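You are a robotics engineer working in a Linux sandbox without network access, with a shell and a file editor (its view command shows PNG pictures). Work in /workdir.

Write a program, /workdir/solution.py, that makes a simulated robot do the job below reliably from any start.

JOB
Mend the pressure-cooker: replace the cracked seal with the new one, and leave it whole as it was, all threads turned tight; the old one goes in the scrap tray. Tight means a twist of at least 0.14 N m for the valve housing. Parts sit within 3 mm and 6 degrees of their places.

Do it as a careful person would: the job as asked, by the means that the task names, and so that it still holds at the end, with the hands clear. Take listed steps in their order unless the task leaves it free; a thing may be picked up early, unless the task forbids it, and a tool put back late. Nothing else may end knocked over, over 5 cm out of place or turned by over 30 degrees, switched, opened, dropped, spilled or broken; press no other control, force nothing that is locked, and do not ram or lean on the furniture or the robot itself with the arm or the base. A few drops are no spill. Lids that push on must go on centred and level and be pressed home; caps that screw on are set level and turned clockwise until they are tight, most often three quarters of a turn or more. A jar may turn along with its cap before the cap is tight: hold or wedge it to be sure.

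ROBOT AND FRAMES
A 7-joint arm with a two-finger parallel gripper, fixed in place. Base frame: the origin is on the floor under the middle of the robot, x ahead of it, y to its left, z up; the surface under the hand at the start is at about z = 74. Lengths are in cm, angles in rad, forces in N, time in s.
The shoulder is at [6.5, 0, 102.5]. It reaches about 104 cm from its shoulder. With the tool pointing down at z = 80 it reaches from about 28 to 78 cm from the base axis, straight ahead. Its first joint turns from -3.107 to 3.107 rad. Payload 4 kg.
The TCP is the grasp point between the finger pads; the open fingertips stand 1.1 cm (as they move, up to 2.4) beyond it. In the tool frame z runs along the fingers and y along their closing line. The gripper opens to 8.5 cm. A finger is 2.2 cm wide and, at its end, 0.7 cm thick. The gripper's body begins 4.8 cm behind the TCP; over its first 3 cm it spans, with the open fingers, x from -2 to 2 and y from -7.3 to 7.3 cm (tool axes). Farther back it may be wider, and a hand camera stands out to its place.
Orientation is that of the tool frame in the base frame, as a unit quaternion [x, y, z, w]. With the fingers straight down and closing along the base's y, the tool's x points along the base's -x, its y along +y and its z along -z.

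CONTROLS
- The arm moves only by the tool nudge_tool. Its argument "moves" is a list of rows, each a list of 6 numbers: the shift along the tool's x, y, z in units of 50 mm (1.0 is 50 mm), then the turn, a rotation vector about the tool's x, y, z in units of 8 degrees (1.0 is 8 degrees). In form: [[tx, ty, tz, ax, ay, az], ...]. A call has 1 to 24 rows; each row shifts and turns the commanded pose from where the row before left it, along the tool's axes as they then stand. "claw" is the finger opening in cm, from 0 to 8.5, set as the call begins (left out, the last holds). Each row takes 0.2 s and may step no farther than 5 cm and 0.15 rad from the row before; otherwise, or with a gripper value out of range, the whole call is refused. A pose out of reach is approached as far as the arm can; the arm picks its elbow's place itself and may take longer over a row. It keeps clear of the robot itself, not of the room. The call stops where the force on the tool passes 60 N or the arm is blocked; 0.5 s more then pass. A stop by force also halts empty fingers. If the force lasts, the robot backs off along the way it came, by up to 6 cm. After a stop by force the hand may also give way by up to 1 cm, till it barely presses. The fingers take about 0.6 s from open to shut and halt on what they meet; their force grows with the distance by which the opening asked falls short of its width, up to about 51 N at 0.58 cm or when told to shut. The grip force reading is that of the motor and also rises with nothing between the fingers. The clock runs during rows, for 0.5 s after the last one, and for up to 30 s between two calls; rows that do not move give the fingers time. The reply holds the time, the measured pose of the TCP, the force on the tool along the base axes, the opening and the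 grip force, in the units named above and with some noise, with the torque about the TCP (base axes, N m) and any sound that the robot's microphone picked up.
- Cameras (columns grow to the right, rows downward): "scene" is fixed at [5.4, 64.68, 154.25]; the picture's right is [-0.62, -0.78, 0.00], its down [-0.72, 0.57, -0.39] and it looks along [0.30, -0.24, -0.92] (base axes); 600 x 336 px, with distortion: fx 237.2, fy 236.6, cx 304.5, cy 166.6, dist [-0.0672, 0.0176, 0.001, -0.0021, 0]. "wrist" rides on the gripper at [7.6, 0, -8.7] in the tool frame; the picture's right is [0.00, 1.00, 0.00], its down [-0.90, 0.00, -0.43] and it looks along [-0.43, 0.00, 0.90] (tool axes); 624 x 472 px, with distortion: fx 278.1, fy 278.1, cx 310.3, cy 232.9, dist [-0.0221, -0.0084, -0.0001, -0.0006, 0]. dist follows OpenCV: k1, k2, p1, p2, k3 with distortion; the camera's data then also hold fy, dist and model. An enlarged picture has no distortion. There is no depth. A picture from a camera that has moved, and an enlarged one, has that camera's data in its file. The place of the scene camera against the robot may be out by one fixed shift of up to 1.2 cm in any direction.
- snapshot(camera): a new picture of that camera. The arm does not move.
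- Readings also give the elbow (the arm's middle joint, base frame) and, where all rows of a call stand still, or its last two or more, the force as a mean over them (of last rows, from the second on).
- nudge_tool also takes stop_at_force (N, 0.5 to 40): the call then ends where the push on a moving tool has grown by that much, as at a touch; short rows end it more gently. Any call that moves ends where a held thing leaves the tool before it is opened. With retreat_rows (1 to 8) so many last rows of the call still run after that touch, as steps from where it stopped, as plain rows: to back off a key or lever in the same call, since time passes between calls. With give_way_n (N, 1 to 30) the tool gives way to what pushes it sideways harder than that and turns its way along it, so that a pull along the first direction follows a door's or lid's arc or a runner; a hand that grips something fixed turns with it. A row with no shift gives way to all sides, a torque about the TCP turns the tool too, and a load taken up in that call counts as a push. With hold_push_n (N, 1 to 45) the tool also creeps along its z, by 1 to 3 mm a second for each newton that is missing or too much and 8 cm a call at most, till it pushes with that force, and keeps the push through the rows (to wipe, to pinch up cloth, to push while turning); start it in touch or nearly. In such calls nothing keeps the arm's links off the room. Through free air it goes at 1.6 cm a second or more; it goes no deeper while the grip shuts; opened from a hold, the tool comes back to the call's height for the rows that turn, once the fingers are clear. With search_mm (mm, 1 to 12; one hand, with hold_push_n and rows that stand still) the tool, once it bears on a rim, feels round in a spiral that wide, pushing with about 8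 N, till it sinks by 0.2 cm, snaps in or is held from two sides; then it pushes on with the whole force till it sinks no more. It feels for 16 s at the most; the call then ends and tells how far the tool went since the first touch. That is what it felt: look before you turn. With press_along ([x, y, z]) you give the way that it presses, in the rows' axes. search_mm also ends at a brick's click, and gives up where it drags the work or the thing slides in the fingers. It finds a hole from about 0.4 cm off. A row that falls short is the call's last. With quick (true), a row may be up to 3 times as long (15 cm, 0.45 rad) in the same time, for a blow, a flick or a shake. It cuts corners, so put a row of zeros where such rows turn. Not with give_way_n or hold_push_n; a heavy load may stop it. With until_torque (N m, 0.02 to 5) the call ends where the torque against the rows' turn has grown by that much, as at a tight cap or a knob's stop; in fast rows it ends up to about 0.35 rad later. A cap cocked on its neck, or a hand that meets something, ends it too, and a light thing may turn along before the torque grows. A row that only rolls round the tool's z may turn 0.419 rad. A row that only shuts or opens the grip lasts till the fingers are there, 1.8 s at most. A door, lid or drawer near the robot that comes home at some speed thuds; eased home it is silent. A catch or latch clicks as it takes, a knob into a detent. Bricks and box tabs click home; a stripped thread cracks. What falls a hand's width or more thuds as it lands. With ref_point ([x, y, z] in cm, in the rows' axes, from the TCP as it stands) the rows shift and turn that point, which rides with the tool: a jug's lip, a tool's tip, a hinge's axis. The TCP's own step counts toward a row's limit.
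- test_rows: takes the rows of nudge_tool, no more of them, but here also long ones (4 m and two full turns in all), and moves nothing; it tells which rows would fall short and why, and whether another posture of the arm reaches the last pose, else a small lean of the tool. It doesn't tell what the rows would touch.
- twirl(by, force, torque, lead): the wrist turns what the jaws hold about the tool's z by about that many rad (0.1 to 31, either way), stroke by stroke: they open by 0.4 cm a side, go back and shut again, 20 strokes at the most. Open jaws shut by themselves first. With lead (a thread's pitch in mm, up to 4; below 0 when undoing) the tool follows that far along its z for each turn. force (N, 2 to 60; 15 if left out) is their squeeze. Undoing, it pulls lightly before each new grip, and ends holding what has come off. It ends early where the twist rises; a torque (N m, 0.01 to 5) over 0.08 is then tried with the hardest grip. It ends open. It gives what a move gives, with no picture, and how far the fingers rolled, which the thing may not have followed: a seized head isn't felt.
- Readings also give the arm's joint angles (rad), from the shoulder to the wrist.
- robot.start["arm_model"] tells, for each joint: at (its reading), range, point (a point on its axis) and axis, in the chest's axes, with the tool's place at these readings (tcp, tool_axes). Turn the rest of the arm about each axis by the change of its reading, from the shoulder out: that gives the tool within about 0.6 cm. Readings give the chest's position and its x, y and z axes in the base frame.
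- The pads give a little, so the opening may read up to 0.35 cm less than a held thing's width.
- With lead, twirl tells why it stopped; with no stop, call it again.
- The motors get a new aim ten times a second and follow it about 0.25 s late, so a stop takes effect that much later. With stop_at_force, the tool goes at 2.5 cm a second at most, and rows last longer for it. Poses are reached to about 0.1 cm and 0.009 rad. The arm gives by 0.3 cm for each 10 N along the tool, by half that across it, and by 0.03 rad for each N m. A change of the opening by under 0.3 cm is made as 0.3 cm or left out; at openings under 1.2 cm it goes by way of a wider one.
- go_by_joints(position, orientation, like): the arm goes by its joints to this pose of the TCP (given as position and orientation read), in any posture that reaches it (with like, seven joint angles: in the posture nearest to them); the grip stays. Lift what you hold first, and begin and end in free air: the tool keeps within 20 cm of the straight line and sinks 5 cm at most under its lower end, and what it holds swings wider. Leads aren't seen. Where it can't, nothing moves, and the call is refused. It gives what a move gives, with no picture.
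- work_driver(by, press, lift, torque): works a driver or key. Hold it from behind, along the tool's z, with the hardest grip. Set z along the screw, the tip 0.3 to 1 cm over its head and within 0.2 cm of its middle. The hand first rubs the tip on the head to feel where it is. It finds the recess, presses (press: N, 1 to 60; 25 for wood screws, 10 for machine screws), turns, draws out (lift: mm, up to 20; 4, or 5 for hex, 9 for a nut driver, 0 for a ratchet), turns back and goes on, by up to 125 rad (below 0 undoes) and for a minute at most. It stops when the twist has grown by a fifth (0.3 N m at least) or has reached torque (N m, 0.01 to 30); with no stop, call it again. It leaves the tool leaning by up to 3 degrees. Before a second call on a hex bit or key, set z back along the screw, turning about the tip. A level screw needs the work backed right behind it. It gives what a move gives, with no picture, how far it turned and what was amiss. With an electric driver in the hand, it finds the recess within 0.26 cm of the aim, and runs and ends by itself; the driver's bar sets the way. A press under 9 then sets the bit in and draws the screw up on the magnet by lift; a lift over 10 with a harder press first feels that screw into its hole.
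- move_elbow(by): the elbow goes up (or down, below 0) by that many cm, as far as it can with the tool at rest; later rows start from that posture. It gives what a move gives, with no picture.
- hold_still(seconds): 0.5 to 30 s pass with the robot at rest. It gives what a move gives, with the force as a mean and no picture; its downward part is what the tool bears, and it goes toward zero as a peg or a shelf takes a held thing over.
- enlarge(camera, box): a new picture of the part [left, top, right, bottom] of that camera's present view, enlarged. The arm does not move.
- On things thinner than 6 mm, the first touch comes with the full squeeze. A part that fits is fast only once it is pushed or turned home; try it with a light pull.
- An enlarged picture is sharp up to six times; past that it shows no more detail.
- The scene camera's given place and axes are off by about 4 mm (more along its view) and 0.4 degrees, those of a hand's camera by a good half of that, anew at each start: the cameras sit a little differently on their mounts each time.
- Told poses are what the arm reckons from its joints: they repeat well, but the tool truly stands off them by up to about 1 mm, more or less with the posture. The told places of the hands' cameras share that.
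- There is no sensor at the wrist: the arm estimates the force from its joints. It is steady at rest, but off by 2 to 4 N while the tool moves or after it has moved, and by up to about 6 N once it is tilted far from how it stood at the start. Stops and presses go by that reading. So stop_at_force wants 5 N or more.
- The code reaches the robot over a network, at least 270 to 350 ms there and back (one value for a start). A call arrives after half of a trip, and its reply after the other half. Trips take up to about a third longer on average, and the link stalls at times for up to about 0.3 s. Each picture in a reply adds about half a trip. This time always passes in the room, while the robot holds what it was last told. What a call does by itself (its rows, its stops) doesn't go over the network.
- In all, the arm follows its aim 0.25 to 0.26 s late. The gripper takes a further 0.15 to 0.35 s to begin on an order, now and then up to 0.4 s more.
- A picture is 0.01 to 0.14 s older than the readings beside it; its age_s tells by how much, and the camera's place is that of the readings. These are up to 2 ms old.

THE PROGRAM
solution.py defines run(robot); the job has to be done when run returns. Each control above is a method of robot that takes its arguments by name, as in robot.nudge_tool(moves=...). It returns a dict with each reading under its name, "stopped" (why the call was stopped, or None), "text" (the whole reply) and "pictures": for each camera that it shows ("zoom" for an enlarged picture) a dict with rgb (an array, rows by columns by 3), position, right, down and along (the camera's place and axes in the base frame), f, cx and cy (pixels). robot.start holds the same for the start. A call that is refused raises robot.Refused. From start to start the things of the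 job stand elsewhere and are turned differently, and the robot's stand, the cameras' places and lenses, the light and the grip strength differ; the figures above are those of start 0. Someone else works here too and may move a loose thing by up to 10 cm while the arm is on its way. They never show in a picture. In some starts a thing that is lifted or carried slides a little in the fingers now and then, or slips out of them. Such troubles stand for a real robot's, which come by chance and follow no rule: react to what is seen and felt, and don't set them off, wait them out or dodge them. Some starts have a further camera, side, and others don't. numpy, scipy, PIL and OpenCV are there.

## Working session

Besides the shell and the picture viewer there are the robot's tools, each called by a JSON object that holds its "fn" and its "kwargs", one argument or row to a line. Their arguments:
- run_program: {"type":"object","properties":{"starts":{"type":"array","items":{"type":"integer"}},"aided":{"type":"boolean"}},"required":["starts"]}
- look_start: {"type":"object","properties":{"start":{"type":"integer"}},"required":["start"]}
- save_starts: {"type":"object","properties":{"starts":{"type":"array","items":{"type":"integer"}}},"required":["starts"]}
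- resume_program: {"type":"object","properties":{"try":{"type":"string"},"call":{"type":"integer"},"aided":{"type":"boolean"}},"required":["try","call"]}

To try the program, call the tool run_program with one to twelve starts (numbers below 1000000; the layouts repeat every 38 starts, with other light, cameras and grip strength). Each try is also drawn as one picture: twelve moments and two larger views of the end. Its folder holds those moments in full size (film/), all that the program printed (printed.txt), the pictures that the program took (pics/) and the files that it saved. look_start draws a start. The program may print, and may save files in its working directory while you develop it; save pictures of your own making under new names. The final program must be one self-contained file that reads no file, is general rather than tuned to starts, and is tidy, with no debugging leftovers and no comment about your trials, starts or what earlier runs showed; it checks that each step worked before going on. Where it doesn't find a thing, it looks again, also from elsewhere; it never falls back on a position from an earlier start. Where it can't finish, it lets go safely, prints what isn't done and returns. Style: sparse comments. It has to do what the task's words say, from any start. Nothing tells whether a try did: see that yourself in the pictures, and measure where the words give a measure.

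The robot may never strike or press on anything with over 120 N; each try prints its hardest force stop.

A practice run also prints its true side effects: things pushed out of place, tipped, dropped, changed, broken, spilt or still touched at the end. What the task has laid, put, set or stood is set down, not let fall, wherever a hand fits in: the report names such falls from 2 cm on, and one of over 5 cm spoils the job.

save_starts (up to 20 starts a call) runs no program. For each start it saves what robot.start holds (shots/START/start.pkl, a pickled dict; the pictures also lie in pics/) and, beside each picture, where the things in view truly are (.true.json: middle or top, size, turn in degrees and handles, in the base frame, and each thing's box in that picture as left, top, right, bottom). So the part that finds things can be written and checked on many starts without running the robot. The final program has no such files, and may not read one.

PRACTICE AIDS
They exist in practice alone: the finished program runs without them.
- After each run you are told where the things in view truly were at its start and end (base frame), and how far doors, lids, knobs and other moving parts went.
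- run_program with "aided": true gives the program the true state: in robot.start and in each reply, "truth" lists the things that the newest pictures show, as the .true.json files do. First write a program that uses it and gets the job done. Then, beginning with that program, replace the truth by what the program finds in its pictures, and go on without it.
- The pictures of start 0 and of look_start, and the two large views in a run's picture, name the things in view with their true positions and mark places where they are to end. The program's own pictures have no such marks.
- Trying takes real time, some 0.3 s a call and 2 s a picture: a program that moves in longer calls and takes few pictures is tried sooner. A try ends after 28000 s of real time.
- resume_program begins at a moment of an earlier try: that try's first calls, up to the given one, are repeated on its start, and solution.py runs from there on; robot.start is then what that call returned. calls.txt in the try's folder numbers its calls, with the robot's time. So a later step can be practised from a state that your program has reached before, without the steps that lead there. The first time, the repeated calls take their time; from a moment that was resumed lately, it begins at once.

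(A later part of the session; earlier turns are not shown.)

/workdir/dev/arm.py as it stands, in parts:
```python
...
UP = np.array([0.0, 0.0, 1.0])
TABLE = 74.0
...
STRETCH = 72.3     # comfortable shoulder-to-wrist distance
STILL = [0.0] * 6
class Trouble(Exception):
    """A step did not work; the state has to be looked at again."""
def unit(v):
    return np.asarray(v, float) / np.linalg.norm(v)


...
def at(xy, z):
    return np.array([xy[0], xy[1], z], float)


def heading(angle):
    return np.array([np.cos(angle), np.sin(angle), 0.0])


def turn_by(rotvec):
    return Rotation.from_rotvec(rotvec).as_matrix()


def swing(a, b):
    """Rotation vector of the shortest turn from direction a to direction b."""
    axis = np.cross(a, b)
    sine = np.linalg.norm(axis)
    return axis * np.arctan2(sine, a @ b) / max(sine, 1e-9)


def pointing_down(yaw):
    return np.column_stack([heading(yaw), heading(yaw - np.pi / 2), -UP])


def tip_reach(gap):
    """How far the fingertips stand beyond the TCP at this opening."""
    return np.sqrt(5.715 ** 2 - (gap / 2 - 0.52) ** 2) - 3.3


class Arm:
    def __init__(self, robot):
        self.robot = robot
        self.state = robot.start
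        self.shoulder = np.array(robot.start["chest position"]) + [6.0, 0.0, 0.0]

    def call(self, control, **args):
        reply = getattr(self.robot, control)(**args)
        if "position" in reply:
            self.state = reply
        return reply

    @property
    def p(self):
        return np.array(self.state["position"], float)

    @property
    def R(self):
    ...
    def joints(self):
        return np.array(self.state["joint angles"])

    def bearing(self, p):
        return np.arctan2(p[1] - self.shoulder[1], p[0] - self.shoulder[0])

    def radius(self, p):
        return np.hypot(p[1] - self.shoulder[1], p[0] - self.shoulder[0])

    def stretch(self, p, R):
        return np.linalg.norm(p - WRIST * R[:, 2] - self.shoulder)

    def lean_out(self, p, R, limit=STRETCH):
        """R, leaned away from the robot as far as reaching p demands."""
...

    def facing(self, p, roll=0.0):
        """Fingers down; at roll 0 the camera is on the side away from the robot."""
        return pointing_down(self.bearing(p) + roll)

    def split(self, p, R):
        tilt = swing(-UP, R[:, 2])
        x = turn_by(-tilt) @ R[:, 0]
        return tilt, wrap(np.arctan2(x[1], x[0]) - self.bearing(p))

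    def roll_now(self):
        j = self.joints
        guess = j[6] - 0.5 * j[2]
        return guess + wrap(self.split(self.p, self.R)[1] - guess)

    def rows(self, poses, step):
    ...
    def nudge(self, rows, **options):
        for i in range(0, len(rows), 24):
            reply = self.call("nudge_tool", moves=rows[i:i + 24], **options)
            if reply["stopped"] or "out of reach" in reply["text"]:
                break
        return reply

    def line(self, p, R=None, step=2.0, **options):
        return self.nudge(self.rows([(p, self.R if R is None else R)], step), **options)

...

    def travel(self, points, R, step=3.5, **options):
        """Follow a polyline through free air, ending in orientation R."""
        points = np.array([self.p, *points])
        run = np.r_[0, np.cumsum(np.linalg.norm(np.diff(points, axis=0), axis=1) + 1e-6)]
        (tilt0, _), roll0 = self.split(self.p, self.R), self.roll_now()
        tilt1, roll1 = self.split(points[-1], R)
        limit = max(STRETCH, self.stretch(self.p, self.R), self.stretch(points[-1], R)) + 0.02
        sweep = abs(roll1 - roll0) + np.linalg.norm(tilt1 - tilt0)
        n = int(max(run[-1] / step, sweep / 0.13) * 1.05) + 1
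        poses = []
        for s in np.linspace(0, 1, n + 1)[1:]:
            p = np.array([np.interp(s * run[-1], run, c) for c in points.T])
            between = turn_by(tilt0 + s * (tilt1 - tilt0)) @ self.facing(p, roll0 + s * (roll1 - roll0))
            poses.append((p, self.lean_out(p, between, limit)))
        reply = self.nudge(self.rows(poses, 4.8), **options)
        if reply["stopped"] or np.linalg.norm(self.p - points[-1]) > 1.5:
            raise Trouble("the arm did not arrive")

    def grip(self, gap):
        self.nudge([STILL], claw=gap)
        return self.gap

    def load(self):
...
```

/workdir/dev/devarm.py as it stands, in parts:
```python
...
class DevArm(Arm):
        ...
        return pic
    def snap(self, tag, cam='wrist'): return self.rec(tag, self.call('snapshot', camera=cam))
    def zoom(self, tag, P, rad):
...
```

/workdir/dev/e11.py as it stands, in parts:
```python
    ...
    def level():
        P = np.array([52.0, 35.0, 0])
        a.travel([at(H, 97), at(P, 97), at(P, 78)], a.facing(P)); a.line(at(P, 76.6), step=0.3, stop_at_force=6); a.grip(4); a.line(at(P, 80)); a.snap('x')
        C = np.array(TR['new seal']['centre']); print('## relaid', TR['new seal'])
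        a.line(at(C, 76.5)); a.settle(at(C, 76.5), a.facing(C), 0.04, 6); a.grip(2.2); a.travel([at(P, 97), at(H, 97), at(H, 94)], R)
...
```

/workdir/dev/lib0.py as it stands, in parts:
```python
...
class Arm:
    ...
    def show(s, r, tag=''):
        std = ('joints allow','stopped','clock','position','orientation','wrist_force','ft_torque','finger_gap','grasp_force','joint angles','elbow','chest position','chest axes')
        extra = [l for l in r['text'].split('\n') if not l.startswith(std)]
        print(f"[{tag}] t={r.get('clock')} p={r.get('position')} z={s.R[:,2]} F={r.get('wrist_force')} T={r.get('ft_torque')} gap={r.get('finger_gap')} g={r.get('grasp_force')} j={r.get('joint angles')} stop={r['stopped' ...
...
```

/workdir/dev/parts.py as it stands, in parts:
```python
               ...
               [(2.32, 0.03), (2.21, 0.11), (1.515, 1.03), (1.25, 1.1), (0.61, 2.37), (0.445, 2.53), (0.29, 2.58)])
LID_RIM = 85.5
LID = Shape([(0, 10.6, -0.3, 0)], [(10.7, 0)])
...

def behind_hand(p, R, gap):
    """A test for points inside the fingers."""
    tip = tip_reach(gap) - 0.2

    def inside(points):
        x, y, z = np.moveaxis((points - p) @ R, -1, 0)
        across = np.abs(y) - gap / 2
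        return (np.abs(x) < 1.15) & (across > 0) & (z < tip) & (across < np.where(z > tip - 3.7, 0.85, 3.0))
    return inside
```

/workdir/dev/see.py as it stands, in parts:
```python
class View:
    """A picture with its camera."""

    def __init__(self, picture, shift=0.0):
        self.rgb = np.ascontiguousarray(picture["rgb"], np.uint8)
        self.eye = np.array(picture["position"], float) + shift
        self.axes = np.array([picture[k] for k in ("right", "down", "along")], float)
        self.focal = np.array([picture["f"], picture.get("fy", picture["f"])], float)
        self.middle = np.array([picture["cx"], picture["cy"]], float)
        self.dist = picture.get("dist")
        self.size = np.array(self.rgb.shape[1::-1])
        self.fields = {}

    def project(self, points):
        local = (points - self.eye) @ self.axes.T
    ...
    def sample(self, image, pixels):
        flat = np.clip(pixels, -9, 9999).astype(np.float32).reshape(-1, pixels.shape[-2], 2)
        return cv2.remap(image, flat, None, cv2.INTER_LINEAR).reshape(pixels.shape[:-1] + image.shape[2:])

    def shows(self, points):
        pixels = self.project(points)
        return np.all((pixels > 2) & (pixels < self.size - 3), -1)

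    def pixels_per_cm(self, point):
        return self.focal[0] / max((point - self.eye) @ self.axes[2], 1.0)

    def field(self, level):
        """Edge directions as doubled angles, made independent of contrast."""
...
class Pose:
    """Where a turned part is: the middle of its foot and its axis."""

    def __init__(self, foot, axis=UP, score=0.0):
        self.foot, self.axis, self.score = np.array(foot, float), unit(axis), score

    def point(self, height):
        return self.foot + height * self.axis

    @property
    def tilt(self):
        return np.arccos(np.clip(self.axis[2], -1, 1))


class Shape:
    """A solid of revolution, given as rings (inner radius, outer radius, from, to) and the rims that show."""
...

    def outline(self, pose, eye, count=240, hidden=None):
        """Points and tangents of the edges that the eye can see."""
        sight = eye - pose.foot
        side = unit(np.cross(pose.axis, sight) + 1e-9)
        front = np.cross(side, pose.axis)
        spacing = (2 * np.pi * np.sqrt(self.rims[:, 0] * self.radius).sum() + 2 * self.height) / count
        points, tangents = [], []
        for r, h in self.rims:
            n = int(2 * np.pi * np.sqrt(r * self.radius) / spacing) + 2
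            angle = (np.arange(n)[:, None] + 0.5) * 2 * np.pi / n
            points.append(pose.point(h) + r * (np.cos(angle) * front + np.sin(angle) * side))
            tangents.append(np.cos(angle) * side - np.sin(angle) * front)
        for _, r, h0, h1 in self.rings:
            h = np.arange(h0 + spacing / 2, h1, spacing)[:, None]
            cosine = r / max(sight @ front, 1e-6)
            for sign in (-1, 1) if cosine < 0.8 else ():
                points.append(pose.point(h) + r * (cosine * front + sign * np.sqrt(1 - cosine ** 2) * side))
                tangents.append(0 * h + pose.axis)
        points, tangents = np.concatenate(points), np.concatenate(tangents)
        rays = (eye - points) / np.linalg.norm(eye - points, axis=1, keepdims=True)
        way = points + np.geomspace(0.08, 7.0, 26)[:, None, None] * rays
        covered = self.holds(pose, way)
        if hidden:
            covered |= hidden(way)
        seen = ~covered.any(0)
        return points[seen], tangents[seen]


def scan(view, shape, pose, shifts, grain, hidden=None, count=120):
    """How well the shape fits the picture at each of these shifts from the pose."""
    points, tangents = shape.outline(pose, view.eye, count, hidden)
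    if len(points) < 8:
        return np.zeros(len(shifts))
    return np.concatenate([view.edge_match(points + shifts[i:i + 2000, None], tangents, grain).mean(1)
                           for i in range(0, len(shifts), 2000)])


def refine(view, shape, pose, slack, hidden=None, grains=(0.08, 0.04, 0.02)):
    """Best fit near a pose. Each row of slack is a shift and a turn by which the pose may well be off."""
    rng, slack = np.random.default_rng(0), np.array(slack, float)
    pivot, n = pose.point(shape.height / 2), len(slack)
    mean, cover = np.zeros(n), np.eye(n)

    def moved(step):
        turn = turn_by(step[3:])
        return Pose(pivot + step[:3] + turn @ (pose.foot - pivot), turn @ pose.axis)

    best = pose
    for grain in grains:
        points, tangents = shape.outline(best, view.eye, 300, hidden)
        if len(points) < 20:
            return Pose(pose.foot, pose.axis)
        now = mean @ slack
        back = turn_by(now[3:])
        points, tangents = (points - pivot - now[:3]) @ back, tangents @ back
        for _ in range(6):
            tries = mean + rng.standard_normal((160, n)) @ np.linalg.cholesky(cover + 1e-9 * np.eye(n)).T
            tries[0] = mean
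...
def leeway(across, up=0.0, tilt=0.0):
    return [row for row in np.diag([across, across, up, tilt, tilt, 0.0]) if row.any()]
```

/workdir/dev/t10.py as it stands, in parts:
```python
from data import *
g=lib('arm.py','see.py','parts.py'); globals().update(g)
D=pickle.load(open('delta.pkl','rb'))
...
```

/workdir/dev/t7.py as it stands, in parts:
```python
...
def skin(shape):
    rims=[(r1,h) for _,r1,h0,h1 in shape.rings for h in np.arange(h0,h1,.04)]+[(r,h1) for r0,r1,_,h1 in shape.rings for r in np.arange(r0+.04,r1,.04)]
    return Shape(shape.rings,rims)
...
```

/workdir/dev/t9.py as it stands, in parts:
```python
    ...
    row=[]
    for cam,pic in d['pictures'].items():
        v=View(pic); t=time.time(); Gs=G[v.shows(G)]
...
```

```bash
cd /workdir/dev && mkdir -p old && cp arm.py see.py parts.py old/ && python3 - <<'E'
s=open('arm.py').read()
s=s.replace('''def heading(angle):''','''def apart(a, b):
    """Distance on the level."""
    return np.hypot(a[..., 0] - b[0], a[..., 1] - b[1])


def grid(span, step):
    x, y = np.meshgrid(*[np.arange(-span, span + step / 2, step)] * 2, indexing="ij")
    return np.stack([x, y, 0 * x], -1)


def circle(radius, count=24):
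    angle = np.arange(count) * 2 * np.pi / count
    return radius * np.column_stack([np.cos(angle), np.sin(angle), 0 * angle])


def heading(angle):''')
s=s.replace('''def pointing_down(yaw):
    return np.column_stack([heading(yaw), heading(yaw - np.pi / 2), -UP])


''','')
s=s.replace('''        self.shoulder = np.array(robot.start["chest position"]) + [6.0, 0.0, 0.0]

    def call(self, control, **args):
        reply = getattr(self.robot, control)(**args)
        if "position" in reply:
            self.state = reply
        return reply
''','''        self.shoulder = np.array(robot.start["chest position"]) + [6.0, 0.0, 0.0]
        self.heard = ""

    def call(self, control, **args):
        try:
            reply = getattr(self.robot, control)(**args)
        except self.robot.Refused as refusal:
            raise Trouble(f"{control} was refused: {refusal}") from None
        if "position" in reply:
            self.state = reply
        self.heard += "".join(line for line in reply["text"].splitlines() if line.startswith("heard"))
        return reply
''')
a=s.index("    @property\n    def joints"); b=s.index("    def bearing")
s=s[:a]+s[b:]
a=s.index("    def radius"); b=s.index("    def stretch")
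s=s[:a]+s[b:]
s=s.replace('''    def facing(self, p, roll=0.0):
        """Fingers down; at roll 0 the camera is on the side away from the robot."""
        return pointing_down(self.bearing(p) + roll)
''','''    def facing(self, p, roll=0.0, lean=0.0):
        """Fingers down, leaned toward the camera's side, which at roll 0 is away from the robot."""
        yaw = self.bearing(p) + roll
        return np.column_stack([heading(yaw), heading(yaw - np.pi / 2), -UP]) @ turn_by([0, lean, 0])
''')
s=s.replace('''        j = self.joints
        guess = j[6] - 0.5 * j[2]
''','''        joints = self.state["joint angles"]
        guess = joints[6] - 0.5 * joints[2]
''')
a=s.index("    def travel"); b=s.index("    def grip")
s=s[:a]+'''    def travel(self, p, R, **options):
        """Go through free air, leaning on the way where the reach demands it."""
        (tilt0, _), roll0, p0 = self.split(self.p, self.R), self.roll_now(), self.p
        tilt1, roll1 = self.split(p, R)
        limit = max(STRETCH, self.stretch(p0, self.R), self.stretch(p, R)) + 0.02
        sweep = abs(roll1 - roll0) + np.linalg.norm(tilt1 - tilt0)
        count = int(max(np.linalg.norm(p - p0) / 3.0, sweep / 0.125)) + 1
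        poses = []
        for s in np.linspace(0, 1, count + 1)[1:]:
            point = p0 + s * (p - p0)
            between = turn_by(tilt0 + s * (tilt1 - tilt0)) @ self.facing(point, roll0 + s * (roll1 - roll0))
            poses.append((point, self.lean_out(point, between, limit)))
        reply = self.nudge(self.rows(poses, 4.8), **options)
        if reply["stopped"] or np.linalg.norm(self.p - p) > 1.5:
            raise Trouble(f"the arm did not arrive: {reply['stopped'] or 'out of reach'}")

    def rise(self, z):
        """Straight up. After a hard press it takes more than one go."""
        p = at(self.p, z)
        for _ in range(3):
            if self.p[2] > z - 0.4:
                return
            self.line(p, self.lean_out(p, self.R, max(STRETCH + 0.7, self.stretch(self.p, self.R))))
        if self.p[2] < z - 1.0:
            raise Trouble("the hand does not come up")

'''+s[b:]
s=s.replace('''        self.nudge([STILL], claw=gap)
        return self.gap
''','''        self.nudge([STILL], claw=gap)
''')
open('arm.py','w').write(s)

s=open('see.py').read()
s=s.replace('''    def __init__(self, picture, shift=0.0):''','''    def __init__(self, picture):''').replace(''', float) + shift''',''', float)''')
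s=s.replace('''        self.fields = {}
''','''        self.fields = {}
        self.blockers = []    # tests for points inside things that stand in the way
''')
s=s.replace('''    def pixels_per_cm''','''    def colours(self, points):
        return self.sample(self.rgb, self.project(points))

    def hues(self, points):
        colours = self.colours(points)
        return cv2.cvtColor(colours.reshape(-1, 1, 3), cv2.COLOR_RGB2HSV).reshape(colours.shape).astype(float)

    def pixels_per_cm''')
s=s.replace('''    def outline(self, pose, eye, count=240, hidden=None):
        """Points and tangents of the edges that the eye can see."""
        sight = eye - pose.foot''','''    def skin(self):
        """The same solid with rims all over its walls and tops."""
        walls = [(r1, h) for _, r1, h0, h1 in self.rings for h in np.arange(h0, h1, 0.04)]
        tops = [(r, h1) for r0, r1, _, h1 in self.rings for r in np.arange(r0 + 0.04, r1, 0.04)]
        return Shape(self.rings, walls + tops)

    def hull(self, pose, margin=0.0):
        turn = turn_by(swing(UP, pose.axis * np.sign(pose.axis[2] + 1e-9)))
        return np.concatenate([pose.point(h) + circle(r + margin) @ turn.T
                               for _, r, h0, h1 in self.rings for h in (h0, h1)])

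    def outline(self, pose, view, count):
        """Points and tangents of the edges that the view can show."""
        sight = view.eye - pose.foot''')
s=s.replace('''        rays = (eye - points) / np.linalg.norm(eye - points, axis=1, keepdims=True)''','''        rays = (view.eye - points) / np.linalg.norm(view.eye - points, axis=1, keepdims=True)''')
s=s.replace('''        if hidden:
            covered |= hidden(way)
''','''        for blocker in view.blockers:
            covered |= blocker(way)
''')
s=s.replace("def scan(view, shape, pose, shifts, grain, hidden=None, count=120):","def scan(view, shape, pose, shifts, grain):").replace("shape.outline(pose, view.eye, count, hidden)","shape.outline(pose, view, 140)")
s=s.replace("def refine(view, shape, pose, slack, hidden=None, grains=(0.08, 0.04, 0.02)):","def refine(view, shape, pose, slack, grains=(0.08, 0.04, 0.02)):").replace("shape.outline(best, view.eye, 300, hidden)","shape.outline(best, view, 300)")
s=s.replace("np.diag([across, across, up, tilt, tilt, 0.0])","np.diag([across, across, up, tilt, tilt, tilt])")
s+='''

def best_fit(view, shape, guesses, span, slack):
    """Search round each guess, then refine the likeliest places."""
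    step = max(0.1, 3.5 / view.pixels_per_cm(guesses[0].foot), span / 25)
    shifts, peaks = grid(span, step).reshape(-1, 3), []
    for guess in guesses:
        scores = scan(view, shape, guess, shifts, 0.8 * step)
        for _ in range(3):
            i = scores.argmax()
            peaks.append(Pose(guess.foot + shifts[i], guess.axis, scores[i]))
            scores[apart(shifts, shifts[i]) < 2.5 * step] = -1
    peaks.sort(key=lambda peak: -peak.score)
    fits = [refine(view, shape, peak, slack) for peak in peaks[:2 + len(guesses) // 3]]
    return max(fits, key=lambda fit: fit.score)
'''
open('see.py','w').write(s)

s=open('parts.py').read()
s=s[:s.index("\n\ndef behind_hand")]
open('parts.py','w').write(s)
E
cat > eyes.py <<'E'


class Eyes:
    """The hand camera."""

    def __init__(self, arm):
        self.arm = arm
        self.lens = View(arm.state["pictures"]["wrist"])    # in the tool frame
        self.lens.eye, self.lens.axes = (self.lens.eye - arm.p) @ arm.R, self.lens.axes @ arm.R
        self.shift = np.zeros(3)                            # its true place less the told one

    def placed(self, picture):
        view, gap = View(picture), self.arm.gap
        view.R = view.axes.T @ self.lens.axes
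        view.p = view.eye - view.R @ self.lens.eye
        view.eye += view.R @ self.shift

        def in_fingers(points):
            x, y, z = np.moveaxis((points - view.p) @ view.R, -1, 0)
            out, back = np.abs(y) - gap / 2, tip_reach(gap) - 0.2 - z
            return (np.abs(x) < 1.15) & (out > 0) & (back > 0) & (out < np.where(back < 3.7, 0.85, 3.0))

        view.blockers.append(in_fingers)
        return view

    def picture(self):
        return self.placed(self.arm.call("snapshot", camera="wrist")["pictures"]["wrist"])

    def zoom(self, points):
        pixels, size = self.lens.project((points - self.arm.p) @ self.arm.R), self.lens.size
        low, high = np.clip(pixels.min(0), 0, size), np.clip(pixels.max(0), 0, size)
        extent = np.floor(size * np.clip(((high - low + 8) / size).max(), 0.17, 1.0))
        corner = np.floor(np.clip((low + high - extent) / 2, 0, size - extent))
        box = [int(v) for v in (*corner, *(corner + extent))]
        return self.placed(self.arm.call("enlarge", camera="wrist", box=box)["pictures"]["zoom"])

    def vantage(self, point, distance):
        """A tool pose from which this point shows clear of the fingers."""
        ray = self.lens.eye + distance * unit([-0.14, 0.0, 1.0])
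        for lean in np.arange(0, 1.0, 0.02):
            R = self.arm.facing(point, lean=lean)
            p = point - R @ ray
            if self.arm.stretch(p, R) < STRETCH:
                break
        return p, R


class Hold:
    """A part in the fingers; foot and axis are in the tool frame."""

    def __init__(self, part, pose, eyes):
        arm, centred = eyes.arm, np.array([1.0, 0.0, 1.0])
        self.part, self.eyes, self.slide = part, eyes, 0.0
        self.foot, self.axis = (pose.foot - arm.p) @ arm.R * centred, unit(pose.axis @ arm.R * centred)
        view = self.look()
        points = (part.shape.skin().outline(self.pose(view.p, view.R), view, 4000)[0] - view.p) @ view.R
        self.points = points[np.abs(points[:, 1]) < 0.4 * arm.gap]
        self.marks = self.edges(view, self.points)

    def pose(self, p, R):
        return Pose(p + R @ (self.foot + [0, 0, self.slide]), R @ self.axis)

    def look(self):
        arm = self.eyes.arm
        return self.eyes.zoom(self.part.shape.hull(Pose(arm.p + arm.R @ self.foot, arm.R @ self.axis), 0.9))

    @staticmethod
    def edges(view, points):
        return view.sample(view.field(1), view.project(view.p + points @ view.R.T) / 2)

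    def follow(self):
        """Measure how far the part has slid along the fingers. False if it no longer looks as it did."""
        slides = np.arange(-1.2, 2.0, 0.03)
        now = self.edges(self.look(), self.points + slides[:, None, None] * UP)
        match = (now * self.marks).sum((1, 2)) / np.sqrt((now ** 2).sum((1, 2)) * (self.marks ** 2).sum() + 1e-9)
        best = np.argmax(match - 0.03 * np.abs(slides - self.slide))
        if match[best] < 0.36:
            return False
        self.slide = slides[best]
        return True

    def lowest(self, R):
        """Height of the lowest point of part and fingers against the TCP."""
        tips = np.array([[x, 0.0, tip_reach(self.eyes.arm.gap)] for x in (-1.1, 1.1)]) @ R.T
        return min(self.part.shape.hull(self.pose(np.zeros(3), R))[:, 2].min(), tips[:, 2].min())


class Room:
    """What the pictures tell about the table: whatever lies before bare table in one of them is free."""

    def __init__(self):
        self.views = []

    def add(self, view, cooker):
        near = np.concatenate([at(cooker, TABLE) + circle(r, 60) for r in (15, 18, 21, 24, 27)])
        hues = view.hues(near)[view.shows(near)]
        hues = hues[hues[:, 1] > 40]
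        view.bare = np.zeros(view.rgb.shape[:2], np.uint8)
        if len(hues) > 20:
            hue, colour, light = np.median(hues, 0)
            hsv = cv2.cvtColor(cv2.blur(view.rgb, (3, 3)), cv2.COLOR_RGB2HSV)
            view.bare = cv2.inRange(hsv, (hue - 15, 0.55 * colour, 0.3 * light), (hue + 15, 255, 255))
        self.views.append(view)

    def free(self, points, views=None):
        return np.any([view.sample(view.bare, view.project(points)) > 200 for view in views or self.views], 0)

    def oddments(self, view, near):
        """Places of small things that stand out from the table in this view, the likeliest first."""
        cells = at(near, TABLE + 1) + grid(60, 0.4)
        bare = self.free(cells, [view])
        disc = cv2.getStructuringElement(cv2.MORPH_ELLIPSE, (21, 21))
        small = cv2.morphologyEx(np.uint8(~bare), cv2.MORPH_TOPHAT, disc)
        labels, count = ndimage.label(ndimage.binary_opening(small, np.ones((3, 3))))
        found = []
        for label in range(1, count + 1):
            blob = labels == label
            around = bare[ndimage.binary_dilation(blob, iterations=3) & ~blob].mean()
            if blob.sum() > 12 and around > 0.3:
                middle = cells[blob].mean(0)
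                found.append((apart(middle, near) - 40 * around, label, middle))
        return [middle for _, _, middle in sorted(found)]


def spot_lid(views, shoulder):
    places = at(shoulder, LID_RIM) + grid(85, 0.7).reshape(-1, 3)
    places = places[np.abs(apart(places, shoulder) - 55) < 30]
    scores = sum(np.maximum(scan(view, LID, Pose(places[0]), places - places[0], 0.4), 0) ** 2 for view in views)
    return Pose(places[scores.argmax()], score=np.sqrt(scores.max()))


def spot_tray(view):
    """The middle of the yellow tray, and whether all of it shows."""
    cells = at(view.eye, TABLE + 2.3) + grid(70, 0.4)
    hue, colour, light = np.moveaxis(view.hues(cells), -1, 0)
    labels, _ = ndimage.label(ndimage.binary_closing((np.abs(hue - 26) < 9) & (colour > 100) & (light > 60)))
    sizes = np.bincount(labels.ravel()) * 0.4 ** 2
    for label in np.argsort(np.abs(sizes - 130))[:4]:
        if label and 35 < sizes[label] < 220:
            middle, sides, _ = cv2.minAreaRect(np.float32(cells[labels == label][:, :2]))
            if max(sides) < 17:
                return at(middle, TRAY_FLOOR), min(sides) > 8.8 and max(sides) > 11.8
    return None, False
E
cat >> parts.py <<'E'
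E
sed -i 's/^LID_RIM = 85.5/TRAY_FLOOR, LID_RIM = 74.4, 85.5/' parts.py; tail -12 parts.py; grep -h "heard" ../runs/019_start13/printed.txt | cut -c1-60,150-400 | head -5
```

```text
SPIGOT_FOOT, SPIGOT_TOP = 87.0, 89.5
SPIGOT = Shape([(0, 2.2, 0, 0.08), (0, 1.45, 0.08, 1.0), (0, 0.5, 1.0, 2.3), (0, 0.42, 2.3, 2.5)],
               [(2.32, 0.03), (2.21, 0.11), (1.515, 1.03), (1.25, 1.1), (0.61, 2.37), (0.445, 2.53), (0.29, 2.58)])
TRAY_FLOOR, LID_RIM = 74.4, 85.5
LID = Shape([(0, 10.6, -0.3, 0)], [(10.7, 0)])


def valve_shape(parts):
    shape = SPIGOT
    for part in parts:
        shape = shape.carrying(part.shape, part.seat - SPIGOT_FOOT)
    return shape
  t=49.0 nudge2 {} p=[22.28, 58.99, 90.84] F=[-1.4, 0.0, -2.
  t=436.1 nudge8 {'hold_push_n': 42} p=[22.24, 59.07, 94.16]]  ['heard: snap']
```

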